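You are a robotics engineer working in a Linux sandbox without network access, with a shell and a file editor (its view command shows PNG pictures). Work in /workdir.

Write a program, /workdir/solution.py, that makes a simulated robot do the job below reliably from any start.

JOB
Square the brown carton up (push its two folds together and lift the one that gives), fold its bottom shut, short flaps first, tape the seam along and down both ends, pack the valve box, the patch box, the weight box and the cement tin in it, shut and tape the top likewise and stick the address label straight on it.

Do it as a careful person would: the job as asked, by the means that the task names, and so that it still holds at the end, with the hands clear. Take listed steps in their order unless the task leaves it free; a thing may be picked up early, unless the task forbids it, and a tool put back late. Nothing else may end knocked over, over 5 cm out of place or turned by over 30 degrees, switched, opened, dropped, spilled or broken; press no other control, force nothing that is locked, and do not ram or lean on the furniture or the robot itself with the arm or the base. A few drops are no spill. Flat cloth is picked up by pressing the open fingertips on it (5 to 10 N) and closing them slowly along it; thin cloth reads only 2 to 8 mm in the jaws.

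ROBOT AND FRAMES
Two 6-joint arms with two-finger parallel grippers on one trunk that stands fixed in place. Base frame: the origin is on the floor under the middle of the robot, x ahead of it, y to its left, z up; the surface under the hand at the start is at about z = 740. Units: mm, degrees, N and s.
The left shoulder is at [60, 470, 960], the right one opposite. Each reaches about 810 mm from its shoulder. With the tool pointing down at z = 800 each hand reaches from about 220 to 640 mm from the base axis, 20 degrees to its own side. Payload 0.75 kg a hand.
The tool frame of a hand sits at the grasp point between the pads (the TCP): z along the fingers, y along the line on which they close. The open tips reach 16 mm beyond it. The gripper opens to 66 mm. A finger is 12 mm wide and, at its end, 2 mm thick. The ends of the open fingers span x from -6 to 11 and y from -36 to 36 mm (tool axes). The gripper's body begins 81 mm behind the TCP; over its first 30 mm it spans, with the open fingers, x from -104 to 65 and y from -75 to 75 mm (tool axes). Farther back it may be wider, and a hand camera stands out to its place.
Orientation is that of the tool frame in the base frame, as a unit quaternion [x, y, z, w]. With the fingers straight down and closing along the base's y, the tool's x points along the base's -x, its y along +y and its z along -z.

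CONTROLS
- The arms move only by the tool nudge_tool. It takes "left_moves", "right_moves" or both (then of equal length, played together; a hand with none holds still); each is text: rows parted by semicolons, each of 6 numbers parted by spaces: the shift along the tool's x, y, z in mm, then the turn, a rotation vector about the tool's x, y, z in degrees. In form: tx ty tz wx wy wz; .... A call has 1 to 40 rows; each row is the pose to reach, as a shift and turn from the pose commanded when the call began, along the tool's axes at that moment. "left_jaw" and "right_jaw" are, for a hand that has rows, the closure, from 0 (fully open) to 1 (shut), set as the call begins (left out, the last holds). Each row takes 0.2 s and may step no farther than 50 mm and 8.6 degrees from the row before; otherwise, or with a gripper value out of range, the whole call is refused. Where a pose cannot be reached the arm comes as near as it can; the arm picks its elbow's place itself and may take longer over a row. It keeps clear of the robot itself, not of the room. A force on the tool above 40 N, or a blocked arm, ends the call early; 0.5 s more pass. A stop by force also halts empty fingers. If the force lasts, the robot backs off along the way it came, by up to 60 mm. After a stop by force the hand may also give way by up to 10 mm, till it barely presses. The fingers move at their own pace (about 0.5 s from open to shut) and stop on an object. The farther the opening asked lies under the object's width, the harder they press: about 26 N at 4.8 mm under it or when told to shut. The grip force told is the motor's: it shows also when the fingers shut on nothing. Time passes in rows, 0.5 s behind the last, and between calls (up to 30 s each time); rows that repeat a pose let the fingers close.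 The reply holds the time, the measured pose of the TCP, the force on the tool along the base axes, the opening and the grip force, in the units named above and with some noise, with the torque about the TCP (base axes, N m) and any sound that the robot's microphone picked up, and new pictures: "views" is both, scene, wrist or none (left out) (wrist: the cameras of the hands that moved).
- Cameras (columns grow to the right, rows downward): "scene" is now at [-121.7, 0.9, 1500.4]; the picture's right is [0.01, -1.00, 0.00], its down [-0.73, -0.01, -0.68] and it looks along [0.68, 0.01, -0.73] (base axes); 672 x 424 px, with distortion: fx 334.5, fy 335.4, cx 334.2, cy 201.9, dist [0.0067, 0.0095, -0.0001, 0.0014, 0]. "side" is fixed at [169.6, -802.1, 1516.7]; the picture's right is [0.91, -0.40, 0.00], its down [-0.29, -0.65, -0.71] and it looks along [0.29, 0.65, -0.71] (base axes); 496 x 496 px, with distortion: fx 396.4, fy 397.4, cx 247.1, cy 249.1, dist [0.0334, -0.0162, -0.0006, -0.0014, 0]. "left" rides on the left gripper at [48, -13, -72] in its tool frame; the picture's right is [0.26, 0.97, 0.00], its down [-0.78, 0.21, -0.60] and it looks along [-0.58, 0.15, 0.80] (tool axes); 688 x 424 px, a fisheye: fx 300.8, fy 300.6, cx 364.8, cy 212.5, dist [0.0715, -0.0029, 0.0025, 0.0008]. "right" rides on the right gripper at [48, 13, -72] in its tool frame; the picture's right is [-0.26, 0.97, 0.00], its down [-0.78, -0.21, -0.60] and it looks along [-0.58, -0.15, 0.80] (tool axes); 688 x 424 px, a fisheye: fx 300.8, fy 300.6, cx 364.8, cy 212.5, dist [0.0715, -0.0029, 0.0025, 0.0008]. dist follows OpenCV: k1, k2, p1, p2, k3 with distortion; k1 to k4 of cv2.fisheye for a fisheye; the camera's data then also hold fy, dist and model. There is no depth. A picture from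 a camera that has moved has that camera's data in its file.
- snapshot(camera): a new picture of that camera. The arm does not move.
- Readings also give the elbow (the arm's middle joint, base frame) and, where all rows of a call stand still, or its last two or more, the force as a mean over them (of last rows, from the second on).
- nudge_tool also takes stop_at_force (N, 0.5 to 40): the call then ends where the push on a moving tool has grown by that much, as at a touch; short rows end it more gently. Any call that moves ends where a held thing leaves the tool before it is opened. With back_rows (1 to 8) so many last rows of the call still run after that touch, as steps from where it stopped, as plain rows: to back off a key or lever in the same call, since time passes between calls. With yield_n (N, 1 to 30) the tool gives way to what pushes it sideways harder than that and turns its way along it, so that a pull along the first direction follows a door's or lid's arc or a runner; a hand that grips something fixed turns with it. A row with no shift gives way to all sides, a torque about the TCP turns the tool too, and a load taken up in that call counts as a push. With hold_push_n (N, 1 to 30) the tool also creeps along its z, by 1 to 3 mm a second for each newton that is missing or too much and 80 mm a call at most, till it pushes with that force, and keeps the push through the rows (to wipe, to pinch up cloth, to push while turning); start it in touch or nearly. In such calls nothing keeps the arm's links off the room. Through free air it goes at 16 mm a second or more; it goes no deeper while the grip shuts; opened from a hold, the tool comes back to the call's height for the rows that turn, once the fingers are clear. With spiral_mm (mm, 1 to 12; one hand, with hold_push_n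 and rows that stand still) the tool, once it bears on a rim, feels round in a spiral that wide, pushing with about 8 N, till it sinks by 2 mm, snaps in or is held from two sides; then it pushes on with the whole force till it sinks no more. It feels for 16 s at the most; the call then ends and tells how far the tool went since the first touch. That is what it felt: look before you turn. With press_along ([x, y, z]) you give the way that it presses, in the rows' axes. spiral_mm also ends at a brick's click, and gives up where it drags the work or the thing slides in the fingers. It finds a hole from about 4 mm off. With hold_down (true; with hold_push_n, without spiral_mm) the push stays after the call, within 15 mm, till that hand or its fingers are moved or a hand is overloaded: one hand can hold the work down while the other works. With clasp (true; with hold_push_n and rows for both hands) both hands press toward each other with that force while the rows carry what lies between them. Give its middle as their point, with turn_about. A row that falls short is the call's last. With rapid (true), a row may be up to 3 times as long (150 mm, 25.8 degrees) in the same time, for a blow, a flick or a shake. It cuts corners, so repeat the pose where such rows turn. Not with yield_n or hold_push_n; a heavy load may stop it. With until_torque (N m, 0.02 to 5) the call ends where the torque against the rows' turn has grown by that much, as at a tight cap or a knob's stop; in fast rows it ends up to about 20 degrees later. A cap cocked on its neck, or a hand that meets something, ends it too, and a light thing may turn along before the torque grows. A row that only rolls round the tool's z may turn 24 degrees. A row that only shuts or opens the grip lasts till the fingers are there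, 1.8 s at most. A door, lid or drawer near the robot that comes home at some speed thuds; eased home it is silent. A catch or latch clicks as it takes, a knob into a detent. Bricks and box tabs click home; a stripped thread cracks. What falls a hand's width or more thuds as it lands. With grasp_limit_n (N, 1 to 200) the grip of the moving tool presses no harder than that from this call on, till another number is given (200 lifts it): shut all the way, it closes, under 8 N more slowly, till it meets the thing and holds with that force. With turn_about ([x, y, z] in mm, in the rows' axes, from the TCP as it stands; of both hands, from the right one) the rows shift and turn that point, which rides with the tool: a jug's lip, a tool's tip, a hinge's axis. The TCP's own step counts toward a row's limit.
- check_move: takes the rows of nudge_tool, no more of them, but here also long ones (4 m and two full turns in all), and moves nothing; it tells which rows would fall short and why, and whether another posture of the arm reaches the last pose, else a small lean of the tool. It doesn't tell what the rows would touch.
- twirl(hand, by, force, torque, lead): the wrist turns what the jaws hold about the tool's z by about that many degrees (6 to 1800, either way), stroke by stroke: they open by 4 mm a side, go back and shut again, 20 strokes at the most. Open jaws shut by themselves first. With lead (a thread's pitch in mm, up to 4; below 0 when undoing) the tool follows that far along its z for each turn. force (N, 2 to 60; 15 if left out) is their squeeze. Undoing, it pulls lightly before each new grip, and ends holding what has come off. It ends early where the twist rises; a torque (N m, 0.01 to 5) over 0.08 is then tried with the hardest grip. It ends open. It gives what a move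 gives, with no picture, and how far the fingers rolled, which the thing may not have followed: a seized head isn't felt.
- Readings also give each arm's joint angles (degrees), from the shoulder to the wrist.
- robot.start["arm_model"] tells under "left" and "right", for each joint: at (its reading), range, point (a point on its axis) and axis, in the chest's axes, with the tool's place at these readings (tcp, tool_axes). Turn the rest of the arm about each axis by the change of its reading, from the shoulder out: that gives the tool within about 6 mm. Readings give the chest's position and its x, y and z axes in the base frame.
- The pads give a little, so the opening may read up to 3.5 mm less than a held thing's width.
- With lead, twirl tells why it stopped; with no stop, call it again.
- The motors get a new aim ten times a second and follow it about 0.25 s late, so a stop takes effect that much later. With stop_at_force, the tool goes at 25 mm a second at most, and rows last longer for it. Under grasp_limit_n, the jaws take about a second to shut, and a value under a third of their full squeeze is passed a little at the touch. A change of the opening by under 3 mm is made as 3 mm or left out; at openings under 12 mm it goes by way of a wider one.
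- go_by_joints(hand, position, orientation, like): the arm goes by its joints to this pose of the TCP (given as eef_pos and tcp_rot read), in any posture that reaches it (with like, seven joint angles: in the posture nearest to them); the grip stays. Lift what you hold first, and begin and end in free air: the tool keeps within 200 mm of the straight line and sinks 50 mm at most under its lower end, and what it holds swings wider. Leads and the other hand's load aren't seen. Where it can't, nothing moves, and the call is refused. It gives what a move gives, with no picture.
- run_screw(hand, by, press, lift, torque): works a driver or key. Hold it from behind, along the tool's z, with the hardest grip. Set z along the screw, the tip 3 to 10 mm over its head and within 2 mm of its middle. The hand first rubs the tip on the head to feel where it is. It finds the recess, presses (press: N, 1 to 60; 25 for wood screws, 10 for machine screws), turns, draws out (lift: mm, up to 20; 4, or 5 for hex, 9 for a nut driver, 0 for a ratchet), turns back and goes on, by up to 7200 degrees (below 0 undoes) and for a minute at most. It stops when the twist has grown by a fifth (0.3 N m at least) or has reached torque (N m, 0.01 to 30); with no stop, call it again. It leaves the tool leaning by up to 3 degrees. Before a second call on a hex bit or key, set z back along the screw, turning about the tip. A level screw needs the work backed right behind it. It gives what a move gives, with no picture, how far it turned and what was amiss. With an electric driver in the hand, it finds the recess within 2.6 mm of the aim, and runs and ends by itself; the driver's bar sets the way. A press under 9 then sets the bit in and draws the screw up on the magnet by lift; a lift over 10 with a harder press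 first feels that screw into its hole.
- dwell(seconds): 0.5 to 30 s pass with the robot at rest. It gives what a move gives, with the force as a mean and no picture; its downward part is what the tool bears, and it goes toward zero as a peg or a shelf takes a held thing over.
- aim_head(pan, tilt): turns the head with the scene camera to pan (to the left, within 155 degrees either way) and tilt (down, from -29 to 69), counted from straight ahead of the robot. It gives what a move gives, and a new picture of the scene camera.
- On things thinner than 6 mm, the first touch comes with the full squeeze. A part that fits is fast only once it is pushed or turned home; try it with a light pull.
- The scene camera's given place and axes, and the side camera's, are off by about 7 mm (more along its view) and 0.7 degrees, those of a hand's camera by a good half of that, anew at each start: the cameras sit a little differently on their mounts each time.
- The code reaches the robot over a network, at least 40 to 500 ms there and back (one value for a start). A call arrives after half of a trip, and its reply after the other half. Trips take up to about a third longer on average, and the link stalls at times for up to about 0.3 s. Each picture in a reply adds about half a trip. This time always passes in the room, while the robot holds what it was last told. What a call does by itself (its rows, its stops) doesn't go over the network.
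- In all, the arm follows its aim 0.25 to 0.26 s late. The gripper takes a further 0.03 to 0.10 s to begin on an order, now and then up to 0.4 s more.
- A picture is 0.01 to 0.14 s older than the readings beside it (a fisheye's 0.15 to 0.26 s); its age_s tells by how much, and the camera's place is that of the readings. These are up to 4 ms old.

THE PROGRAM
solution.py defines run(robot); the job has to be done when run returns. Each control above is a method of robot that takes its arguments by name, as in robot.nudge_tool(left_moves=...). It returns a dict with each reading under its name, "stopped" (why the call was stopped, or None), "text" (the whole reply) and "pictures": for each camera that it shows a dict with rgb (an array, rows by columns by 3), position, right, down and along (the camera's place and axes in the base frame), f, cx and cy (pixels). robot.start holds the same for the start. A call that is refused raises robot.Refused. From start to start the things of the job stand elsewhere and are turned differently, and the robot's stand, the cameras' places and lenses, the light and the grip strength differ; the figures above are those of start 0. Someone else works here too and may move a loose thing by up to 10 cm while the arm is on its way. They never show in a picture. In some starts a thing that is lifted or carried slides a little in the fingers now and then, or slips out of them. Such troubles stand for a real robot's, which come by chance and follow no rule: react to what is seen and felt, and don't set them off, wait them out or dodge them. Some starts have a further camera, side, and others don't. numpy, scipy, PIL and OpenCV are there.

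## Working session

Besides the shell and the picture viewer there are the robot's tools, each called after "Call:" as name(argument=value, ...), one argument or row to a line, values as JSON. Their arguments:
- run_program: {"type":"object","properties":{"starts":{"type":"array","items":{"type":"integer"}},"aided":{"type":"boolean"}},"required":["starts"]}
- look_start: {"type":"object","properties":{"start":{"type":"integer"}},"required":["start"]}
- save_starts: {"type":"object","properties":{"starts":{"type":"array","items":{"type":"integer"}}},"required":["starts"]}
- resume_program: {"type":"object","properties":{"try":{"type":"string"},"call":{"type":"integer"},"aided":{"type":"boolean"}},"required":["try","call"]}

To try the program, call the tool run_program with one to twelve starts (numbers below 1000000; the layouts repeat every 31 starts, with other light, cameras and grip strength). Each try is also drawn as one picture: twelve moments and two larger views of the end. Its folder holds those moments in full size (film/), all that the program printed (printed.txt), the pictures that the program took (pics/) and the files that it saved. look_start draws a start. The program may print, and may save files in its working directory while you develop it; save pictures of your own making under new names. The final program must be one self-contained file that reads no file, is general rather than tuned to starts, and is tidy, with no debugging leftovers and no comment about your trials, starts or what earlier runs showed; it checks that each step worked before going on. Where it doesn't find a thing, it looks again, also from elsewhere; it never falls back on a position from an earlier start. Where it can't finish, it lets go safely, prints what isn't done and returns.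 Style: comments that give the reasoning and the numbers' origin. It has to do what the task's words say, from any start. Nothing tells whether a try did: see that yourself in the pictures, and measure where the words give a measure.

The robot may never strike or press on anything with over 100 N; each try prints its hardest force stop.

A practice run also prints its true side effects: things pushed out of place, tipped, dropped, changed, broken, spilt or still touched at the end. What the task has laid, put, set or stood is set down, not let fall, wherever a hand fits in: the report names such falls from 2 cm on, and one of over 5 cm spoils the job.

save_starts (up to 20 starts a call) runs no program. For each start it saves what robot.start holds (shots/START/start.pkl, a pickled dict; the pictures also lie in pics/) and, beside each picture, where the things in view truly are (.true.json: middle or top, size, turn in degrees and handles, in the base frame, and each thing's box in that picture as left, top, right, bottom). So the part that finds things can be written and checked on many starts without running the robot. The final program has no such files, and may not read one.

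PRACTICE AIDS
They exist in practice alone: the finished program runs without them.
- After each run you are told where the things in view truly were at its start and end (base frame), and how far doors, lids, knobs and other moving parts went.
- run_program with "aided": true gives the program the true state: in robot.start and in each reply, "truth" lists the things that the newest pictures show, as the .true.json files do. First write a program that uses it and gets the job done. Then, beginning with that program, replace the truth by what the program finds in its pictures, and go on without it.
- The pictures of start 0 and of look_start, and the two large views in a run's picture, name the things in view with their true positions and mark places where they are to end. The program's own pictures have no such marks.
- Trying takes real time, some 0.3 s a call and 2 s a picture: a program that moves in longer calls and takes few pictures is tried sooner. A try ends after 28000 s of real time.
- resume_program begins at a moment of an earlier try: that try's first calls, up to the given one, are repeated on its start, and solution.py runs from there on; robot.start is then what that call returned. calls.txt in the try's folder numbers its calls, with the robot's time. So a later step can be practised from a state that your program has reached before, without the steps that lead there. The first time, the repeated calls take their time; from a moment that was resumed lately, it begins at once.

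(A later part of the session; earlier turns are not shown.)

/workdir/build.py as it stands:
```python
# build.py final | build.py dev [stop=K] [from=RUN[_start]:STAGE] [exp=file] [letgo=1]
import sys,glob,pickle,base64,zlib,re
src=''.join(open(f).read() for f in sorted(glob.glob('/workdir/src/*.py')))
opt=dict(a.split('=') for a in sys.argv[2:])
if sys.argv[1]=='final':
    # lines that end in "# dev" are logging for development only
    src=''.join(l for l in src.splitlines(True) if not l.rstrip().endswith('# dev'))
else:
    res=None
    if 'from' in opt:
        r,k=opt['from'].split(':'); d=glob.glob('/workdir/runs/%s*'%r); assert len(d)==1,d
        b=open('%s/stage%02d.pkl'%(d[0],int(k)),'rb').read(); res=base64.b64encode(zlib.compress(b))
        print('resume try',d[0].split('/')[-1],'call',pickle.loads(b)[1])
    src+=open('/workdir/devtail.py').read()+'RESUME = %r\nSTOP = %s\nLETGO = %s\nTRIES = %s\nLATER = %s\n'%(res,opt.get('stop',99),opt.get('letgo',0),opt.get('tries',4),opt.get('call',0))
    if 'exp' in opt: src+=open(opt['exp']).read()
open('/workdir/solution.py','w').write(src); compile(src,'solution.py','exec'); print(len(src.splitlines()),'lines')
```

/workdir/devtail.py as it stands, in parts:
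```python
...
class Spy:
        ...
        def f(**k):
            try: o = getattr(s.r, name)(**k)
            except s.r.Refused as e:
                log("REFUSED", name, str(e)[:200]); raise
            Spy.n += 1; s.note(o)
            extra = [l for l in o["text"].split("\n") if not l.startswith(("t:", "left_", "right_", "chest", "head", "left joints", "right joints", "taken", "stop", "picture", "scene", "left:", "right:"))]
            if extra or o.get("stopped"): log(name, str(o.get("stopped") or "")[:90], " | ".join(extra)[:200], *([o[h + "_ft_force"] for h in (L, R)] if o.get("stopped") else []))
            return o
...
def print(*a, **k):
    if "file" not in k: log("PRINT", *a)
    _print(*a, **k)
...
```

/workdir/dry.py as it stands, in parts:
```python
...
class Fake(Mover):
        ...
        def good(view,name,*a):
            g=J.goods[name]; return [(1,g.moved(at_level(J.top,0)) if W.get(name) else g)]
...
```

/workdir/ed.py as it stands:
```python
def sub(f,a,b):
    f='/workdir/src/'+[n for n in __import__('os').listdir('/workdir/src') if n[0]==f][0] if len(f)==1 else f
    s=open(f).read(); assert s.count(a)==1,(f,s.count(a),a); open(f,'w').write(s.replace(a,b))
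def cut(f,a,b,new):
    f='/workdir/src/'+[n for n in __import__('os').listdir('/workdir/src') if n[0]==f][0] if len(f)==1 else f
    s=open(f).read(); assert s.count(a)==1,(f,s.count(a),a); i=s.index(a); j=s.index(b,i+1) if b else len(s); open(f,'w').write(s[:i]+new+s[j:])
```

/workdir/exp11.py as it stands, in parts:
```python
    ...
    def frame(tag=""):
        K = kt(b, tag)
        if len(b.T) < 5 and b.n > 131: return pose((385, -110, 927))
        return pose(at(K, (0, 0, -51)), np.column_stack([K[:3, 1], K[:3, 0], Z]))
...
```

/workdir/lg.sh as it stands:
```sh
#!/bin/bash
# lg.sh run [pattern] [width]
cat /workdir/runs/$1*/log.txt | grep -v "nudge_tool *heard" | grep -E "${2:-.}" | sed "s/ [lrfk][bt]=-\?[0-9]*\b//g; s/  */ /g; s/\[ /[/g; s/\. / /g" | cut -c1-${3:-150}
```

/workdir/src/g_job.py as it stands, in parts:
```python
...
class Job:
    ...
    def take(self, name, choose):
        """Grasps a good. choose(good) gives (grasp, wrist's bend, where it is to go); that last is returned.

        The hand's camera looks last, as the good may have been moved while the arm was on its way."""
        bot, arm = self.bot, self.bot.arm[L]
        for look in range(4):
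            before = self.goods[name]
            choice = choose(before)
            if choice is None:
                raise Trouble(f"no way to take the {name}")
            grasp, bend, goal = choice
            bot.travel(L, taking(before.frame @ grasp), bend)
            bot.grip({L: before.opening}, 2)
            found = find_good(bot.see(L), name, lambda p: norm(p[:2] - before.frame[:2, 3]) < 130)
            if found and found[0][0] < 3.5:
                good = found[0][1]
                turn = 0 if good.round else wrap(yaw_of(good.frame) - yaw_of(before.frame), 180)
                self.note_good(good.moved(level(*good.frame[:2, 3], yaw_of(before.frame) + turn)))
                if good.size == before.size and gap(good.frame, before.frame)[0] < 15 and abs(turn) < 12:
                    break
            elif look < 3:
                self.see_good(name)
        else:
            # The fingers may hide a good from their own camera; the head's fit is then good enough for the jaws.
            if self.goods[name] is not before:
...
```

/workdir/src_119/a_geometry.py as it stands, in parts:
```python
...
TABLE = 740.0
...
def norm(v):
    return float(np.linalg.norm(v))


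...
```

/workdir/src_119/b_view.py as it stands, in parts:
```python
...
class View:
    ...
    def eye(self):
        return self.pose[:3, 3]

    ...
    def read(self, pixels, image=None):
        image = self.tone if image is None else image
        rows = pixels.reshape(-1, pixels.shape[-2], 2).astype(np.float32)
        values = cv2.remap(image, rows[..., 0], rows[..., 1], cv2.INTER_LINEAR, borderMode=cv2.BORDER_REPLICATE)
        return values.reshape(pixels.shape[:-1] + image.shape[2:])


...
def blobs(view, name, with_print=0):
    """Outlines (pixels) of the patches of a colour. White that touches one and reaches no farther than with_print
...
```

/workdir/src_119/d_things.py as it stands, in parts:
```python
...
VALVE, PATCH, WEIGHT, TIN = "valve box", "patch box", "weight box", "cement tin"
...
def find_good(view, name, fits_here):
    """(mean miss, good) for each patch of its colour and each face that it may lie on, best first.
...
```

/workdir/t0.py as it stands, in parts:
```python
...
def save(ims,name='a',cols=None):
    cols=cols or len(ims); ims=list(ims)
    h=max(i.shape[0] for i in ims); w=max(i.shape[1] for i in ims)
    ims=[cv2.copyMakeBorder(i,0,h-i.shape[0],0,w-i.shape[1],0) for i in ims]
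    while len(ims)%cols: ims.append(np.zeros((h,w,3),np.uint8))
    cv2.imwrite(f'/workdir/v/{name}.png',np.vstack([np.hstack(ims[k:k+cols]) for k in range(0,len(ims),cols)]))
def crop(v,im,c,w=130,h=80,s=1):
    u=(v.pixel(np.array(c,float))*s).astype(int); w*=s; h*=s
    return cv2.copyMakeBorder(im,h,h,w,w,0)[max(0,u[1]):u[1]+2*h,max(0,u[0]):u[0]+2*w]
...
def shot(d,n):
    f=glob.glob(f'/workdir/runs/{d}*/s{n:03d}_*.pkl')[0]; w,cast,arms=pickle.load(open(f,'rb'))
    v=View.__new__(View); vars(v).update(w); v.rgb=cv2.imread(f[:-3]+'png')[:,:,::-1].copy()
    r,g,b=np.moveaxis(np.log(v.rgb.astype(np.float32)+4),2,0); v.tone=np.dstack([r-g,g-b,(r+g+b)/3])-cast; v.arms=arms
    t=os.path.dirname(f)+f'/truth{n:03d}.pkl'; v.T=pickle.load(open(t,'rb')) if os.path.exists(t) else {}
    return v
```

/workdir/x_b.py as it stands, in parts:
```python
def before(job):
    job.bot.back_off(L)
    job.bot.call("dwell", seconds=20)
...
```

Call:
run_program(
  starts=[62,63,64,65,66,67],
  aided=true,
)

```text
start 62: the program ran to its end; ended at 1371 s after 649 calls; force stops 0; side effects: none; picture: runs/124_start62/film.png
truly, at the start (base frame, mm): brown carton middle [440.0, -215.0, 742.0], turned -90.0 degrees; valve box middle [290.0, -31.0, 761.0], turned -103.0 degrees; brown carton inside top [395.0, -215.0, 828.0], turned -90.0 degrees; patch box middle [338.0, 147.0, 756.0], turned -21.0 degrees; weight box middle [435.0, 77.0, 757.0], turned 72.0 degrees; cement tin middle [445.0, 0.0, 766.0], turned -90.0 degrees; address label middle [555.0, 30.0, 815.0], turned -90.0 degrees; brown carton back bottom flap middle [346.0, -385.0, 752.0], turned to 0.0 degrees (shut 90.0, open 0.0); brown carton back wall middle [440.0, -385.0, 752.0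], turned to 178.0 degrees (shut 90.0, open 0.0); brown carton right bottom flap middle [350.0, -420.0, 745.0], turned to -0.0 degrees (shut 90.0, open 0.0); brown carton front bottom flap middle [346.0, -215.0, 742.0], turned to 0.0 degrees (shut 90.0, open 0.0); brown carton right wall middle [440.0, -420.0, 745.0], turned to 2.0 degrees (shut 90.0, open 0.0); brown carton left bottom flap middle [350.0, -180.0, 749.0], turned to 0.0 degrees (shut 90.0, open 0.0); brown carton left wall middle [440.0, -180.0, 749.0], turned to 2.0 degrees (shut 90.0, open 0.0); brown carton back top flap middle [534.0, -385.0, 752.0], turned to 0.0 degrees (shut 90.0, open 0.0); brown carton right top flap middle [530.0, -420.0, 745.0], turned to -0.0 degrees (shut 90.0, open 0.0)
truly, at the end (base frame, mm): brown carton middle [463.0, -124.0, 792.0], turned -51.0 degrees; valve box middle [461.0, -202.0, 768.0], turned -55.0 degrees; brown carton inside top [395.0, -178.0, 748.0], turned -51.0 degrees; patch box middle [339.0, -176.0, 763.0], turned 128.0 degrees; weight box middle [395.0, -125.0, 764.0], turned 134.0 degrees; cement tin middle [398.0, -247.0, 773.0], turned -83.0 degrees; address label middle [434.0, -155.0, 845.0], turned -140.0 degrees; brown carton right top flap middle [445.0, -241.0, 839.0], turned to 90.0 degrees (shut 90.0, open 0.0); brown carton back top flap middle [364.0, -208.0, 843.0], turned to 90.1 degrees (shut 90.0, open 0.0); brown carton front top flap middle [429.0, -151.0, 843.0], turned to 90.3 degrees (shut 90.0, open 0.0); brown carton right wall middle [473.0, -274.0, 792.0], turned to 88.8 degrees (shut 90.0, open 0.0)
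truly, parts that move: brown carton back bottom flap turns from 90 (shut) to 0 (open) degrees: 0 at the start, 0 to 90.3 on the way, 90 at the end; brown carton back wall turns from 90 (shut) to 0 (open) degrees: 178 at the start, 45.9 to 178 on the way, 91.2 at the end; brown carton right bottom flap turns from 90 (shut) to 0 (open) degrees: -0 at the start, -0 to 121.3 on the way, 89.7 at the end; brown carton front bottom flap turns from 90 (shut) to 0 (open) degrees: 0 at the start, 0 to 90.3 on the way, 90 at the end; brown carton right wall turns from 90 (shut) to 0 (open) degrees: 2 at the start, 2 to 134.1 on the way, 88.8 at the end; brown carton left bottom flap turns from 90 (shut) to 0 (open) degrees: 0 at the start, 0 to 112.7 on the way, 89.7 at the end; brown carton left wall turns from 90 (shut) to 0 (open) degrees: 2 at the start, 2 to 134.1 on the way, 88.8 at the end; brown carton back top flap turns from 90 (shut) to 0 (open) degrees: 0 at the start, -0.6 to 90.3 on the way, 90.1 at the end
reached step 21

start 63: the program ran to its end; ended at 1275 s after 612 calls; force stops 0; side effects: none; picture: runs/124_start63/film.png
truly, at the start (base frame, mm): brown carton middle [442.0, -192.0, 742.0], turned -75.0 degrees; valve box middle [317.0, 270.0, 761.0], turned -166.0 degrees; brown carton inside top [399.0, -203.0, 828.0], turned -75.0 degrees; patch box middle [435.0, 121.0, 756.0], turned 165.0 degrees; weight box middle [407.0, 224.0, 757.0], turned -89.0 degrees; cement tin middle [361.0, 26.0, 766.0], turned -94.0 degrees; address label middle [566.0, 149.0, 815.0], turned -59.0 degrees; brown carton left bottom flap middle [346.0, -181.0, 749.0], turned to 0.0 degrees (shut 90.0, open 0.0); brown carton front bottom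 flap middle [352.0, -216.0, 742.0], turned to 0.0 degrees (shut 90.0, open 0.0); brown carton left wall middle [433.0, -158.0, 749.0], turned to 2.0 degrees (shut 90.0, open 0.0); brown carton left top flap middle [520.0, -134.0, 749.0], turned to 0.0 degrees (shut 90.0, open 0.0); label feeder middle [588.0, 162.0, 777.0], turned -59.0 degrees; brown carton front top flap middle [533.0, -167.0, 742.0], turned to 0.0 degrees (shut 90.0, open 0.0); spare tape roll middle [470.0, 350.0, 764.0], turned -90.0 degrees; brown carton back bottom flap middle [396.0, -380.0, 752.0], turned to 0.0 degrees (shut 90.0, open 0.0); brown carton back wall middle [486.0, -356.0, 752.0], turned to 178.0 degrees (shut 90.0, open 0.0)
truly, at the end (base frame, mm): brown carton middle [463.0, -130.0, 792.0], turned -52.0 degrees; valve box middle [467.0, -207.0, 768.0], turned 126.0 degrees; brown carton inside top [395.0, -184.0, 748.0], turned -52.0 degrees; patch box middle [341.0, -192.0, 763.0], turned 128.0 degrees; weight box middle [406.0, -139.0, 763.0], turned 129.0 degrees; cement tin middle [402.0, -251.0, 773.0], turned -67.0 degrees; address label middle [433.0, -163.0, 845.0], turned -142.0 degrees; brown carton right top flap middle [444.0, -248.0, 839.0], turned to 90.0 degrees (shut 90.0, open 0.0); brown carton back top flap middle [363.0, -214.0, 843.0], turned to 90.1 degrees (shut 90.0, open 0.0); brown carton front top flap middle [429.0, -157.0, 843.0], turned to 90.3 degrees (shut 90.0, open 0.0); brown carton right wall middle [472.0, -281.0, 792.0], turned to 88.8 degrees (shut 90.0, open 0.0); brown carton left top flap middle [348.0, -123.0, 839.0], turned to 90.0 degrees (shut 90.0, open 0.0)
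truly, parts that move: brown carton left bottom flap turns from 90 (shut) to 0 (open) degrees: 0 at the start, 0 to 114.1 on the way, 89.7 at the end; brown carton front bottom flap turns from 90 (shut) to 0 (open) degrees: 0 at the start, -1.3 to 90.3 on the way, 90 at the end; brown carton left wall turns from 90 (shut) to 0 (open) degrees: 2 at the start, 2 to 133.5 on the way, 88.8 at the end; brown carton left top flap turns from 90 (shut) to 0 (open) degrees: 0 at the start, 0 to 117 on the way, 90 at the end; brown carton front top flap turns from 90 (shut) to 0 (open) degrees: 0 at the start, -1.1 to 90.3 on the way, 90.3 at the end; brown carton back bottom flap turns from 90 (shut) to 0 (open) degrees: 0 at the start, -1.5 to 90.3 on the way, 90 at the end; brown carton back wall turns from 90 (shut) to 0 (open) degrees: 178 at the start, 46.5 to 178 on the way, 91.2 at the end; brown carton right bottom flap turns from 90 (shut) to 0 (open) degrees: -0 at the start, -0.1 to 121.2 on the way, 89.7 at the end
again: the patch box isn't in the jaws [('make_room', 1885), ('take', 1850)]
reached step 21

start 64: the program ran to its end; ended at 994 s after 497 calls; force stops 0; side effects: none; picture: runs/124_start64/film.png
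truly, at the start (base frame, mm): brown carton middle [453.0, -166.0, 742.0], turned -82.0 degrees; valve box middle [321.0, 35.0, 761.0], turned 91.0 degrees; brown carton inside top [409.0, -172.0, 828.0], turned -82.0 degrees; patch box middle [338.0, 226.0, 756.0], turned -124.0 degrees; weight box middle [455.0, 152.0, 757.0], turned -18.0 degrees; cement tin middle [490.0, 10.0, 766.0], turned -89.0 degrees; address label middle [554.0, 140.0, 815.0], turned -92.0 degrees; brown carton left bottom flap middle [360.0, -144.0, 749.0], turned to 0.0 degrees (shut 90.0, open 0.0); brown carton front bottom flap middle [360.0, -179.0, 742.0], turned to 0.0 degrees (shut 90.0, open 0.0); brown carton left wall middle [449.0, -132.0, 749.0], turned to 2.0 degrees (shut 90.0, open 0.0); label feeder middle [579.0, 139.0, 777.0], turned -92.0 degrees; brown carton back bottom flap middle [384.0, -347.0, 752.0], turned to 0.0 degrees (shut 90.0, open 0.0); spare tape roll middle [470.0, 300.0, 764.0], turned -90.0 degrees; brown carton left top flap middle [538.0, -119.0, 749.0], turned to 0.0 degrees (shut 90.0, open 0.0); brown carton front top flap middle [546.0, -154.0, 742.0], turned to 0.0 degrees (shut 90.0, open 0.0); brown carton back wall middle [477.0, -335.0, 752.0], turned to 178.0 degrees (shut 90.0, open 0.0)
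truly, at the end (base frame, mm): brown carton middle [422.0, -23.0, 792.0], turned -70.0 degrees; valve box middle [391.0, -91.0, 768.0], turned -73.0 degrees; brown carton inside top [341.0, -53.0, 748.0], turned -70.0 degrees; patch box middle [296.0, -32.0, 763.0], turned 112.0 degrees; weight box middle [367.0, -9.0, 764.0], turned -71.0 degrees; cement tin middle [545.0, 254.0, 766.0], turned -89.0 degrees; address label middle [554.0, 140.0, 815.0], turned -92.0 degrees; spare tape roll middle [470.0, 300.0, 764.0], turned -90.0 degrees
truly, parts that move: brown carton left bottom flap turns from 90 (shut) to 0 (open) degrees: 0 at the start, 0 to 110.9 on the way, 89.8 at the end; brown carton front bottom flap turns from 90 (shut) to 0 (open) degrees: 0 at the start, -1.5 to 90.3 on the way, 90.1 at the end; brown carton left wall turns from 90 (shut) to 0 (open) degrees: 2 at the start, 2 to 133.4 on the way, 88.4 at the end; brown carton back bottom flap turns from 90 (shut) to 0 (open) degrees: 0 at the start, -1.5 to 90.3 on the way, 90.1 at the end; brown carton left top flap turns from 90 (shut) to 0 (open) degrees: 0 at the start, 0 to 0 on the way, -0 at the end; brown carton front top flap turns from 90 (shut) to 0 (open) degrees: 0 at the start, -1.3 to 1.2 on the way, -0.7 at the end; brown carton back wall turns from 90 (shut) to 0 (open) degrees: 178 at the start, 46.6 to 178 on the way, 91.6 at the end; brown carton right bottom flap turns from 90 (shut) to 0 (open) degrees: -0 at the start, -0.1 to 119.4 on the way, 89.9 at the end
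again: the cement tin isn't seen clearly [('pack', 2530), ('take', 1837)]
again: the cement tin isn't seen clearly [('pack', 2530), ('take', 1837)]
again: the cement tin isn't seen clearly [('pack', 2530), ('take', 1837)]
again: the cement tin isn't seen clearly [('pack', 2530), ('take', 1837)]
FAILED 13 pack the cement tin Trouble("the cement tin isn't seen clearly")

start 65: the program ran to its end; ended at 1313 s after 655 calls; force stops 0; side effects: none; picture: runs/124_start65/film.png
truly, at the start (base frame, mm): brown carton middle [413.0, -130.0, 742.0], turned -80.0 degrees; valve box middle [333.0, 50.0, 761.0], turned -160.0 degrees; brown carton inside top [369.0, -138.0, 828.0], turned -80.0 degrees; patch box middle [353.0, 274.0, 756.0], turned -58.0 degrees; weight box middle [472.0, 72.0, 757.0], turned -147.0 degrees; cement tin middle [344.0, 153.0, 766.0], turned 13.0 degrees; address label middle [579.0, 173.0, 815.0], turned -105.0 degrees; brown carton left bottom flap middle [318.0, -112.0, 749.0], turned to 0.0 degrees (shut 90.0, open 0.0); brown carton front bottom flap middle [321.0, -147.0, 742.0], turned to 0.0 degrees (shut 90.0, open 0.0); brown carton left wall middle [407.0, -95.0, 749.0], turned to 2.0 degrees (shut 90.0, open 0.0); brown carton left top flap middle [495.0, -79.0, 749.0], turned to 0.0 degrees (shut 90.0, open 0.0); brown carton front top flap middle [505.0, -113.0, 742.0], turned to 0.0 degrees (shut 90.0, open 0.0); brown carton back bottom flap middle [352.0, -314.0, 752.0], turned to 0.0 degrees (shut 90.0, open 0.0); brown carton back wall middle [444.0, -297.0, 752.0], turned to 178.0 degrees (shut 90.0, open 0.0); brown carton right bottom flap middle [362.0, -348.0, 745.0], turned to -0.0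 degrees (shut 90.0, open 0.0); brown carton right wall middle [451.0, -332.0, 745.0], turned to 2.0 degrees (shut 90.0, open 0.0)
truly, at the end (base frame, mm): brown carton middle [471.0, -126.0, 792.0], turned -51.0 degrees; valve box middle [477.0, -202.0, 768.0], turned 122.0 degrees; brown carton inside top [404.0, -181.0, 748.0], turned -51.0 degrees; patch box middle [352.0, -174.0, 763.0], turned 131.0 degrees; weight box middle [414.0, -131.0, 764.0], turned -51.0 degrees; cement tin middle [411.0, -251.0, 773.0], turned -45.0 degrees; address label middle [442.0, -156.0, 845.0], turned -140.0 degrees; brown carton right top flap middle [454.0, -243.0, 839.0], turned to 90.0 degrees (shut 90.0, open 0.0); brown carton back top flap middle [371.0, -210.0, 843.0], turned to 90.1 degrees (shut 90.0, open 0.0); brown carton front top flap middle [437.0, -153.0, 843.0], turned to 90.3 degrees (shut 90.0, open 0.0); brown carton right wall middle [481.0, -276.0, 792.0], turned to 89.2 degrees (shut 90.0, open 0.0)
truly, parts that move: brown carton left bottom flap turns from 90 (shut) to 0 (open) degrees: 0 at the start, 0 to 116.8 on the way, 89.7 at the end; brown carton front bottom flap turns from 90 (shut) to 0 (open) degrees: 0 at the start, 0 to 90.3 on the way, 90 at the end; brown carton left wall turns from 90 (shut) to 0 (open) degrees: 2 at the start, 2 to 135 on the way, 89.2 at the end; brown carton left top flap turns from 90 (shut) to 0 (open) degrees: 0 at the start, 0 to 116.5 on the way, 90 at the end; brown carton front top flap turns from 90 (shut) to 0 (open) degrees: 0 at the start, -0.2 to 90.3 on the way, 90.3 at the end; brown carton back bottom flap turns from 90 (shut) to 0 (open) degrees: 0 at the start, -2.4 to 90.3 on the way, 90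 at the end; brown carton back wall turns from 90 (shut) to 0 (open) degrees: 178 at the start, 45 to 178 on the way, 90.8 at the end; brown carton right bottom flap turns from 90 (shut) to 0 (open) degrees: -0 at the start, -0.1 to 119.4 on the way, 89.7 at the end
reached step 21

start 66: the program ran to its end; ended at 1345 s after 655 calls; force stops 0; side effects: none; picture: runs/124_start66/film.png
truly, at the start (base frame, mm): brown carton middle [471.0, -230.0, 742.0], turned -68.0 degrees; valve box middle [324.0, -5.0, 761.0], turned -23.0 degrees; brown carton inside top [430.0, -247.0, 828.0], turned -68.0 degrees; patch box middle [563.0, 131.0, 756.0], turned -5.0 degrees; weight box middle [349.0, 192.0, 757.0], turned 113.0 degrees; cement tin middle [453.0, 40.0, 766.0], turned 85.0 degrees; address label middle [570.0, 14.0, 815.0], turned -121.0 degrees; brown carton left bottom flap middle [375.0, -231.0, 749.0], turned to 0.0 degrees (shut 90.0, open 0.0); brown carton front bottom flap middle [384.0, -265.0, 742.0], turned to 0.0 degrees (shut 90.0, open 0.0); brown carton left wall middle [458.0, -198.0, 749.0], turned to 2.0 degrees (shut 90.0, open 0.0); brown carton back bottom flap middle [448.0, -423.0, 752.0], turned to 0.0 degrees (shut 90.0, open 0.0); brown carton left top flap middle [542.0, -164.0, 749.0], turned to 0.0 degrees (shut 90.0, open 0.0); brown carton front top flap middle [558.0, -195.0, 742.0], turned to 0.0 degrees (shut 90.0, open 0.0); brown carton back wall middle [535.0, -388.0, 752.0], turned to 178.0 degrees (shut 90.0, open 0.0); brown carton back top flap middle [622.0, -353.0, 752.0], turned to 0.0 degrees (shut 90.0, open 0.0); label feeder middle [592.0, 1.0, 777.0], turned -121.0 degrees
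truly, at the end (base frame, mm): brown carton middle [477.0, -112.0, 792.0], turned -50.0 degrees; valve box middle [474.0, -191.0, 768.0], turned -54.0 degrees; brown carton inside top [411.0, -168.0, 748.0], turned -50.0 degrees; patch box middle [350.0, -163.0, 763.0], turned -52.0 degrees; weight box middle [412.0, -123.0, 764.0], turned -50.0 degrees; cement tin middle [415.0, -241.0, 773.0], turned 134.0 degrees; address label middle [439.0, -149.0, 845.0], turned -139.0 degrees; brown carton right top flap middle [461.0, -229.0, 839.0], turned to 90.0 degrees (shut 90.0, open 0.0); brown carton back top flap middle [377.0, -196.0, 843.0], turned to 90.2 degrees (shut 90.0, open 0.0); brown carton front top flap middle [444.0, -140.0, 843.0], turned to 90.2 degrees (shut 90.0, open 0.0); brown carton right wall middle [488.0, -262.0, 792.0], turned to 89.8 degrees (shut 90.0, open 0.0)
truly, parts that move: brown carton left bottom flap turns from 90 (shut) to 0 (open) degrees: 0 at the start, 0 to 112.4 on the way, 89.7 at the end; brown carton front bottom flap turns from 90 (shut) to 0 (open) degrees: 0 at the start, -1.4 to 90.3 on the way, 90 at the end; brown carton left wall turns from 90 (shut) to 0 (open) degrees: 2 at the start, 2 to 133.6 on the way, 89.8 at the end; brown carton back bottom flap turns from 90 (shut) to 0 (open) degrees: 0 at the start, -1.3 to 90.3 on the way, 90 at the end; brown carton left top flap turns from 90 (shut) to 0 (open) degrees: 0 at the start, 0 to 112.7 on the way, 90 at the end; brown carton front top flap turns from 90 (shut) to 0 (open) degrees: 0 at the start, -2.2 to 90.3 on the way, 90.2 at the end; brown carton back wall turns from 90 (shut) to 0 (open) degrees: 178 at the start, 46.4 to 178 on the way, 90.2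 at the end; brown carton back top flap turns from 90 (shut) to 0 (open) degrees: 0 at the start, -3.2 to 90.3 on the way, 90.2 at the end
reached step 21

start 67: the program ran to its end; ended at 1277 s after 631 calls; force stops 0; side effects: none; picture: runs/124_start67/film.png
truly, at the start (base frame, mm): valve box middle [324.0, 154.0, 761.0], turned 171.0 degrees; brown carton inside top [395.0, -115.0, 828.0], turned -90.0 degrees; patch box middle [458.0, 202.0, 756.0], turned -142.0 degrees; weight box middle [332.0, 277.0, 757.0], turned -118.0 degrees; cement tin middle [459.0, 62.0, 766.0], turned -36.0 degrees; address label middle [555.0, 130.0, 815.0], turned -90.0 degrees; brown carton left bottom flap middle [350.0, -80.0, 749.0], turned to 0.0 degrees (shut 90.0, open 0.0); brown carton front bottom flap middle [346.0, -115.0, 742.0], turned to 0.0 degrees (shut 90.0, open 0.0); brown carton back bottom flap middle [346.0, -285.0, 752.0], turned to 0.0 degrees (shut 90.0, open 0.0); brown carton left wall middle [440.0, -80.0, 749.0], turned to 2.0 degrees (shut 90.0, open 0.0); brown carton back wall middle [440.0, -285.0, 752.0], turned to 178.0 degrees (shut 90.0, open 0.0); brown carton right bottom flap middle [350.0, -320.0, 745.0], turned to -0.0 degrees (shut 90.0, open 0.0); brown carton right wall middle [440.0, -320.0, 745.0], turned to 2.0 degrees (shut 90.0, open 0.0); brown carton left top flap middle [530.0, -80.0, 749.0], turned to 0.0 degrees (shut 90.0, open 0.0); brown carton front top flap middle [534.0, -115.0, 742.0], turned to 0.0 degrees (shut 90.0, open 0.0); brown carton back top flap middle [534.0, -285.0, 752.0], turned to 0.0 degrees (shut 90.0, open 0.0)
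truly, at the end (base frame, mm): brown carton middle [471.0, -131.0, 792.0], turned -51.0 degrees; valve box middle [471.0, -205.0, 768.0], turned -53.0 degrees; brown carton inside top [403.0, -186.0, 748.0], turned -51.0 degrees; patch box middle [347.0, -176.0, 763.0], turned 129.0 degrees; cement tin middle [416.0, -256.0, 773.0], turned 24.0 degrees; address label middle [442.0, -162.0, 845.0], turned -141.0 degrees; brown carton right top flap middle [452.0, -247.0, 839.0], turned to 90.0 degrees (shut 90.0, open 0.0); brown carton back top flap middle [370.0, -214.0, 843.0], turned to 90.2 degrees (shut 90.0, open 0.0); brown carton front top flap middle [437.0, -158.0, 843.0], turned to 90.3 degrees (shut 90.0, open 0.0); brown carton right wall middle [480.0, -281.0, 792.0], turned to 89.6 degrees (shut 90.0, open 0.0)
truly, parts that move: brown carton left bottom flap turns from 90 (shut) to 0 (open) degrees: 0 at the start, 0 to 113.7 on the way, 89.7 at the end; brown carton front bottom flap turns from 90 (shut) to 0 (open) degrees: 0 at the start, -1.5 to 90.3 on the way, 90 at the end; brown carton back bottom flap turns from 90 (shut) to 0 (open) degrees: 0 at the start, -1.5 to 90.3 on the way, 90 at the end; brown carton left wall turns from 90 (shut) to 0 (open) degrees: 2 at the start, 2 to 135 on the way, 89.6 at the end; brown carton back wall turns from 90 (shut) to 0 (open) degrees: 178 at the start, 45 to 178 on the way, 90.4 at the end; brown carton right bottom flap turns from 90 (shut) to 0 (open) degrees: -0 at the start, -0 to 118.6 on the way, 89.7 at the end; brown carton right wall turns from 90 (shut) to 0 (open) degrees: 2 at the start, 2 to 135 on the way, 89.6 at the end; brown carton left top flap turns from 90 (shut) to 0 (open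) degrees: 0 at the start, 0 to 116.4 on the way, 90 at the end
reached step 21
```

```bash
cd /workdir; ./lg.sh 124_start64 "cement|again" 150 | head -40; ls runs/124_start64/s4*.png | tr '\n' ' '; sed -n '/^def blobs/,/^def fit_outline/p' src/b_view.py
```

```text
#46 cement tin (50, 50, 52) [497.4 12.9] -7 ('err', array([7.4, 2.9]), 82, 0)
#81 cement tin (50, 50, 52) [494.1 11 ] -7 ('err', array([4.1, 1 ]), 82, 0)
#93 cement tin (50, 50, 52) [550 255.] -7 ('err', array([60., 245.]), 82, 0)
#427 cement tin (44, 49, 49) [560.1 246 ] 58 ('err', array([15.1, -8 ]), -33, 0)
#430 cement tin (50, 50, 52) [545.1 254.1] 58 ('err', array([0.1, 0.1]), -33, 0)
#433 cement tin (44, 49, 49) [558.8 247.7] 58 ('err', array([13.8, -6.3]), -33, 0)
#436 cement tin (50, 50, 52) [545.4 254.2] 58 ('err', array([0.4, 0.2]), -33, 0)
#436 PRINT again: the cement tin isn't seen clearly [('pack', 2530), ('take', 1837)]
#445 cement tin (44, 49, 49) [558.8 247.2] 59 ('err', array([13.8, -6.8]), -32, 0)
#448 cement tin (50, 50, 52) [545.4 254 ] 59 ('err', array([0.4, 0 ]), -32, 0)
#451 cement tin (44, 49, 49) [558.4 247.9] 58 ('err', array([13.4, -6.1]), -33, 0)
#454 cement tin (50, 50, 52) [545.4 254 ] 58 ('err', array([0.4, 0 ]), -33, 0)
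#454 PRINT again: the cement tin isn't seen clearly [('pack', 2530), ('take', 1837)]
#463 cement tin (44, 49, 49) [559.3 247.4] 58 ('err', array([14.3, -6.6]), -33, 0)
#466 cement tin (50, 50, 52) [545.5 254 ] 58 ('err', array([0.5, -0 ]), -33, 0)
#469 cement tin (44, 49, 49) [558.3 247.6] 57 ('err', array([13.3, -6.4]), -34, 0)
#472 cement tin (50, 50, 52) [545.3 254.1] 57 ('err', array([0.3, 0.1]), -34, 0)
#472 PRINT again: the cement tin isn't seen clearly [('pack', 2530), ('take', 1837)]
#481 cement tin (44, 49, 49) [558.7 247.2] 58 ('err', array([13.7, -6.8]), -33, 0)
#484 cement tin (50, 50, 52) [545.4 254.1] 58 ('err', array([0.4, 0.1]), -33, 0)
#487 cement tin (44, 49, 49) [559.2 247.4] 58 ('err', array([14.2, -6.6]), -33, 0)
#490 cement tin (50, 50, 52) [545.4 253.8] 58 ('err', array([0.4, -0.2]), -33, 0)
#490 PRINT again: the cement tin isn't seen clearly [('pack', 2530), ('take', 1837)]
#490 FAILED 13 pack the cement tin Trouble("the cement tin isn't seen clearly") [('attempt', 1622), ('pack', 2530), ('take', 1837)]
runs/124_start64/s400_left.png runs/124_start64/s403_scene.png runs/124_start64/s406_left.png runs/124_start64/s421_scene.png runs/124_start64/s424_scene.png runs/124_start64/s427_left.png runs/124_start64/s430_left.png runs/124_start64/s433_left.png runs/124_start64/s436_left.png runs/124_start64/s442_scene.png runs/124_start64/s445_left.png runs/124_start64/s448_left.png runs/124_start64/s451_left.png runs/124_start64/s454_left.png runs/124_start64/s460_scene.png runs/124_start64/s463_left.png runs/124_start64/s466_left.png runs/124_start64/s469_left.png runs/124_start64/s472_left.png runs/124_start64/s478_scene.png runs/124_start64/s481_left.png runs/124_start64/s484_left.png runs/124_start64/s487_left.png runs/124_start64/s490_left.png runs/124_start64/s495_scene.png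 def blobs(view, name, with_print=0):
    """Outlines (pixels) of the patches of a colour. White that touches one and reaches no farther than with_print
    pixels from it is print, and belongs to it."""
    mask = colour_mask(view, name).astype(np.uint8)
    mask &= cv2.morphologyEx(mask, cv2.MORPH_OPEN, np.ones((2, 2), np.uint8))
    if with_print:
        away = cv2.distanceTransform(1 - mask, cv2.DIST_L2, 3)
        whites, count = ndimage.label(colour_mask(view, "print"))
        index = np.arange(count + 1)
        belongs = (ndimage.minimum(away, whites, index) < 4.5) & (ndimage.maximum(away, whites, index) < with_print) & (index > 0)
        mask |= belongs[whites]
    count, groups = cv2.connectedComponents(cv2.dilate(mask, disc(5 if view.fisheye else 3)))
    groups *= mask
    found = [np.argwhere(groups == k)[:, ::-1] for k in np.flatnonzero(np.bincount(groups.ravel(), minlength=count) > 25) if k]
    return [cv2.convexHull(p.astype(np.int32))[:, 0].astype(float) for p in found]


def fit_outline(view, outline, shape, guesses, spread):
```

```bash
cd /workdir && cat > t54.py <<'EOF'
exec(open('t0.py').read())
ims=[]
for n in (427,430):
    v=shot('124_start64',n); im=v.rgb[:,:,::-1].copy(); s=3
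    im=cv2.resize(im,None,fx=s,fy=s,interpolation=cv2.INTER_CUBIC)
    for o in blobs(v,'yellow',32*v.f[0]/(v.eye[2]-TABLE-52)): cv2.polylines(im,[((o+.5)*s).astype(np.int32)],True,(255,0,255),1)
    print(n,[(round(m,2),g.size,g.frame[:2,3]) for m,g in find_good(v,TIN,lambda p:norm(p[:2]-(545,254))<130)])
    ims.append(crop(v,im,(545,254,770),90,80,s))
save(ims)
EOF
python3 t54.py; sed -n '/^def colour_mask/,/^def blobs/p;/^def fit_outline/,/^def [a-z_]*(.*/p' src/b_view.py | head -60; cat t50.py
```

```text
427 [(1.89, (44, 49, 49), array([560.1, 246. ])), (1.89, (44, 49, 49), array([560.1, 246. ])), (4.6, (50, 50, 52), array([559.3, 246.6])), (4.6, (50, 50, 52), array([559.3, 246.6]))]
430 [(1.07, (50, 50, 52), array([545.1, 254.1])), (1.07, (50, 50, 52), array([545.1, 254.1])), (2.17, (44, 49, 49), array([543. , 250.1])), (2.17, (44, 49, 49), array([543. , 250.1]))]
def colour_mask(view, name):
    """Bounds between the printed colours and the wood, which lie 0.3 or more apart in tone."""
    u, v, light = np.moveaxis(cv2.GaussianBlur(view.tone, (0, 0), 0.6), 2, 0)
    # Deep shade is grainy, so a stronger colour is asked for there.
    shade = np.maximum(0, -1.2 - light)
    return {"green": (u < -0.15 - 0.3 * shade) & (v > -0.02 + 0.1 * shade),
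            "blue": (u < -0.08) & (v < -0.2 - 0.3 * shade),
            "red": (u > 0.36) & (v < 0.02 + 0.45 * u - 0.1 * u * u),
            "yellow": (v > 0.62) & (u < 0.04 + 0.25 * v) & (u > -0.1),
            "white": (light > 0.1) & (u < 0.13) & (u > -0.2) & (v < 0.16) & (v > -0.2),
            "print": (light > 0.1) & (u < np.where(light > 0.25, 0.36, 0.13)) & (u > -0.2) & (v < 0.16) & (v > -0.2),
            "wood": (np.abs(u - WOOD[0]) < 0.12) & (np.abs(v - WOOD[1]) < 0.17) & (light > -1.1)}[name]


def disc(size):
    return cv2.getStructuringElement(cv2.MORPH_ELLIPSE, (int(size) | 1,) * 2)


def blobs(view, name, with_print=0):
def fit_outline(view, outline, shape, guesses, spread):
    """Fits a convex shape to a patch: in each of 24 directions both must reach equally far.

    shape(x) gives the shape's corners. Returns x and the mean miss in mm."""
    rays = view.ray(outline)
    frame = axes(rays.mean(0), view.pose[:3, 1])
    compass = ring(0, 0, 1, [0], 24)[:, :2].T

    def reach(directions):
        p = directions @ frame
        return (p[:, :2] / p[:, 2:] @ compass).max(0)

    # Blur takes about a pixel off a patch of colour.
    seen = reach(rays) + 1.25 / view.f[0]
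    far = norm(shape(guesses[0]).mean(0) - view.eye)
    blur = max(1.0, 0.6 * far / view.f[0])

    def fit(x0):
        def misses(x):
            return np.r_[far * (reach(shape(x) - view.eye) - seen), (x - x0) / spread]
        result = least_squares(misses, x0, loss="soft_l1", f_scale=blur, max_nfev=30)
        return result.x, float(np.abs(result.fun[:24]).mean())

    return min((fit(np.array(x0, float)) for x0 in guesses), key=lambda f: f[1])


# ---------------------------------------------------------------- models of flat panels, fitted by their edges

def dots(lines, counts):
# benchmark of find_good on logged pictures with truth: goods on the bench
exec(open('t21.py').read())
import re,multiprocessing as mp
def cases():
    out=[]
    for d in sorted(glob.glob('runs/11[2347]_*')+glob.glob('runs/10[46]_*')+glob.glob('runs/09[6789]_*')+glob.glob('runs/1[2-9]?_*')):
        seen=set()
        for l in open(d+'/log.txt') if os.path.exists(d+'/log.txt') else ():
            m=re.match(r'#(\d+) (cement tin|\w+ box) \(',l)
            if m and glob.glob(f'{d}/s{int(m[1]):03d}_*.pkl'): out.append((d[5:],int(m[1]),m[2]))
        f=sorted(glob.glob(d+'/s0[34]?_scene.pkl'))
        if f and 'stage02.pkl' in os.listdir(d): out+=[(d[5:],int(os.path.basename(f[0])[1:4]),n) for n in SIZES]
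    out+=[('114_start52',n,TIN) for n in (94,97,100,103,106,109,112)]
    return sorted(set(out))
def one(c):
    d,n,name=c
    try: v=shot(d+'/../'+d,n)
    except Exception: return None
    t=v.T.get(name)
    if not t or t['centre'][2]>790: return None
    F=find_good(v,name,on_bench); lim=4.5
    g=next(((m,g) for m,g in F if m<lim),None)
    if g is None: return c,v.fisheye,'none',min([m for m,g in F],default=99),t['tilt']
    e=norm(g[1].frame[:2,3]-t['centre'][:2]); h=t['foot_top_z'][1]-t['foot_top_z'][0]
    wrong=abs(g[1].size[2]-2*(t['centre'][2]-TABLE))>4 or (name==TIN and g[1].round!=(abs(t['tilt']-90)>45))
    return c,v.fisheye,'far' if e>25 else 'face' if wrong else 'ok',g[0],e
if __name__=='__main__':
    import collections
    res=[r for r in mp.Pool(2).map(one,cases()) if r]
    for fish in (False,True):
        for name in SIZES:
            rr=[r for r in res if r[1]==fish and r[0][2]==name]; ok=[r for r in rr if r[2]=='ok']
            print('wrist' if fish else 'scene',name,dict(collections.Counter(r[2] for r in rr)),'miss %.2f max %.1f err %.1f'%(np.mean([r[3] for r in ok]),max(r[3] for r in ok),np.mean([r[4] for r in ok])))
    print(*['%s %d %s %s %.1f'%(*r[0][:2],r[0][2][:5],r[2],r[3]) for r in res if r[2]!='ok'],sep='; ')
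```

View /workdir/v/a.png

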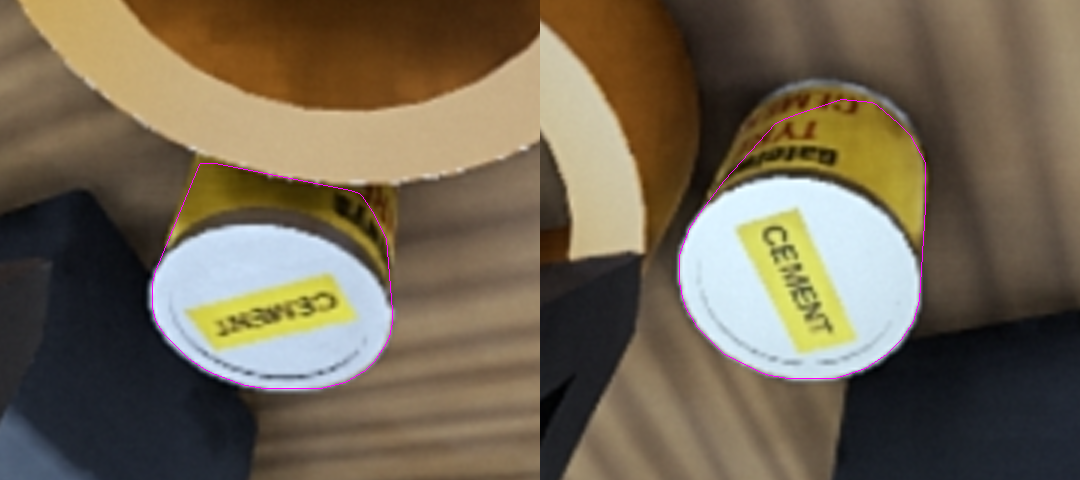

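```bash
cd /workdir && cat > /tmp/e1.py <<'EOF'
from ed import *
sub('g','''        bot, arm = self.bot, self.bot.arm[L]
        for look in range(4):
''','''        bot, arm, last_miss = self.bot, self.bot.arm[L], 99
        for look in range(4):
''')
sub('g','''                good = found[0][1]
                turn =''','''                miss, good = found[0]
                # Partly hidden by a neighbour, it may seem to lie on another face.
                if good.size != before.size and miss > last_miss:
                    break
                last_miss, turn = miss,''')
EOF
python3 /tmp/e1.py; sed -n '/def take(self, name/,/good = self.goods\[name\]/p' src/g_job.py | tail -26; python3 build.py dev from=124_start64:13 stop=14 letgo=1
```

```text
        bot, arm, last_miss = self.bot, self.bot.arm[L], 99
        for look in range(4):
            before = self.goods[name]
            choice = choose(before)
            if choice is None:
                raise Trouble(f"no way to take the {name}")
            grasp, bend, goal = choice
            bot.travel(L, taking(before.frame @ grasp), bend)
            bot.grip({L: before.opening}, 2)
            found = find_good(bot.see(L), name, lambda p: norm(p[:2] - before.frame[:2, 3]) < 130)
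            if found and found[0][0] < 3.5:
                miss, good = found[0]
                # Partly hidden by a neighbour, it may seem to lie on another face.
                if good.size != before.size and miss > last_miss:
                    break
                last_miss, turn = miss, 0 if good.round else wrap(yaw_of(good.frame) - yaw_of(before.frame), 180)
                self.note_good(good.moved(level(*good.frame[:2, 3], yaw_of(before.frame) + turn)))
                if good.size == before.size and gap(good.frame, before.frame)[0] < 15 and abs(turn) < 12:
                    break
            elif look < 3:
                self.see_good(name)
        else:
            # The fingers may hide a good from their own camera; the head's fit is then good enough for the jaws.
            if self.goods[name] is not before:
                raise Trouble(f"the {name} isn't seen clearly")
        good = self.goods[name]
resume try 124_start64 call 421
2780 lines
```

```bash
cd /workdir && cat > /tmp/e1.py <<'EOF'
from ed import *
sub('g','''                last_miss, turn = miss, 0 if''','''                last_miss = miss
                turn = 0 if''')
EOF
python3 /tmp/e1.py; python3 build.py dev from=124_start64:13 stop=14 letgo=1
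```

```text
resume try 124_start64 call 421
2781 lines
```

Call:
resume_program(
  try="124_start64",
  call=421,
  aided=true,
)

```text
start 64: the program ran to its end; ended at 934 s after 30 calls; force stops 0; side effects: none; picture: runs/125_start64/film.png
truly, at the start (base frame, mm): brown carton middle [453.0, -166.0, 742.0], turned -82.0 degrees; valve box middle [321.0, 35.0, 761.0], turned 91.0 degrees; brown carton inside top [409.0, -172.0, 828.0], turned -82.0 degrees; patch box middle [338.0, 226.0, 756.0], turned -124.0 degrees; weight box middle [455.0, 152.0, 757.0], turned -18.0 degrees; cement tin middle [490.0, 10.0, 766.0], turned -89.0 degrees; address label middle [554.0, 140.0, 815.0], turned -92.0 degrees; brown carton left bottom flap middle [360.0, -144.0, 749.0], turned to 0.0 degrees (shut 90.0, open 0.0); brown carton front bottom flap middle [360.0, -179.0, 742.0], turned to 0.0 degrees (shut 90.0, open 0.0); brown carton left wall middle [449.0, -132.0, 749.0], turned to 2.0 degrees (shut 90.0, open 0.0); label feeder middle [579.0, 139.0, 777.0], turned -92.0 degrees; brown carton back bottom flap middle [384.0, -347.0, 752.0], turned to 0.0 degrees (shut 90.0, open 0.0); spare tape roll middle [470.0, 300.0, 764.0], turned -90.0 degrees; brown carton left top flap middle [538.0, -119.0, 749.0], turned to 0.0 degrees (shut 90.0, open 0.0); brown carton front top flap middle [546.0, -154.0, 742.0], turned to 0.0 degrees (shut 90.0, open 0.0); brown carton back wall middle [477.0, -335.0, 752.0], turned to 178.0 degrees (shut 90.0, open 0.0)
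truly, at the end (base frame, mm): brown carton middle [422.0, -23.0, 792.0], turned -70.0 degrees; valve box middle [396.0, -90.0, 768.0], turned -73.0 degrees; brown carton inside top [341.0, -53.0, 748.0], turned -70.0 degrees; patch box middle [297.0, -32.0, 763.0], turned 112.0 degrees; weight box middle [367.0, -9.0, 764.0], turned -71.0 degrees; cement tin middle [326.0, -122.0, 773.0], turned -127.0 degrees; address label middle [554.0, 140.0, 815.0], turned -92.0 degrees; brown carton left top flap middle [300.0, 60.0, 882.0], turned to -0.0 degrees (shut 90.0, open 0.0); brown carton front top flap middle [423.0, -23.0, 886.0], turned to -0.7 degrees (shut 90.0, open 0.0); brown carton back top flap middle [261.0, -86.0, 886.0], turned to 1.3 degrees (shut 90.0, open 0.0); brown carton right top flap middle [383.0, -169.0, 882.0], turned to 0.0 degrees (shut 90.0, open 0.0); brown carton left wall middle [300.0, 60.0, 792.0], turned to 88.4 degrees (shut 90.0, open 0.0); brown carton back wall middle [261.0, -86.0, 792.0], turned to 91.6 degrees (shut 90.0, open 0.0); brown carton left bottom flap middle [316.0, 20.0, 745.0], turned to 89.8 degrees (shut 90.0, open 0.0); brown carton right wall middle [382.0, -170.0, 792.0], turned to 88.4 degrees (shut 90.0, open 0.0); brown carton front bottom flap middle [382.0, -38.0, 742.0], turned to 90.1 degrees (shut 90.0, open 0.0)
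truly, parts that move: brown carton left bottom flap turns from 90 (shut) to 0 (open) degrees: 0 at the start, 0 to 110.9 on the way, 89.8 at the end; brown carton front bottom flap turns from 90 (shut) to 0 (open) degrees: 0 at the start, -1.5 to 90.3 on the way, 90.1 at the end; brown carton left wall turns from 90 (shut) to 0 (open) degrees: 2 at the start, 2 to 133.4 on the way, 88.4 at the end; brown carton back bottom flap turns from 90 (shut) to 0 (open) degrees: 0 at the start, -1.5 to 90.3 on the way, 90.1 at the end; brown carton left top flap turns from 90 (shut) to 0 (open) degrees: 0 at the start, 0 to 0 on the way, -0 at the end; brown carton front top flap turns from 90 (shut) to 0 (open) degrees: 0 at the start, -1.3 to 1.2 on the way, -0.7 at the end; brown carton back wall turns from 90 (shut) to 0 (open) degrees: 178 at the start, 46.6 to 178 on the way, 91.6 at the end; brown carton right bottom flap turns from 90 (shut) to 0 (open) degrees: -0 at the start, -0.1 to 119.4 on the way, 89.8 at the end
reached step 14
```

```bash
cd /workdir && ./lg.sh 125 "cement|again|gripped|put|===" 150 | head; python3 build.py dev tries=4 letgo=1
```

```text
#427 cement tin (44, 49, 49) [559.8 245.6] 56 ('err', array([14.8, -8.4]), -35, 0)
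#430 cement tin (50, 50, 52) [545.5 254.6] 56 ('err', array([0.5, 0.6]), -35, 0)
#438 gripped l at [544.3 256.3 780.8] err [0.5 0.5 -1.8] [-0.2 -0.1 -0 ] F [0.7 -1.6 5.9] w 48.6
#444 put l at [337.8 -111.2 796.9] err [-0.2 -0.3 3.5] [-0.3 0.1 0.2] F [-8.5 11.7 9.4] w 48.5
#451 cement tin in carton (50, 50, 52) [-38.1 -61.4 -103 ] 1.8
#451 === done 13 pack the cement tin cpu 1 t None
2781 lines
```

```bash
cd /workdir && ls runs | tail -3 && python3 build.py dev tries=4 letgo=1
```

```text
124_start66
124_start67
125_start64
2781 lines
```

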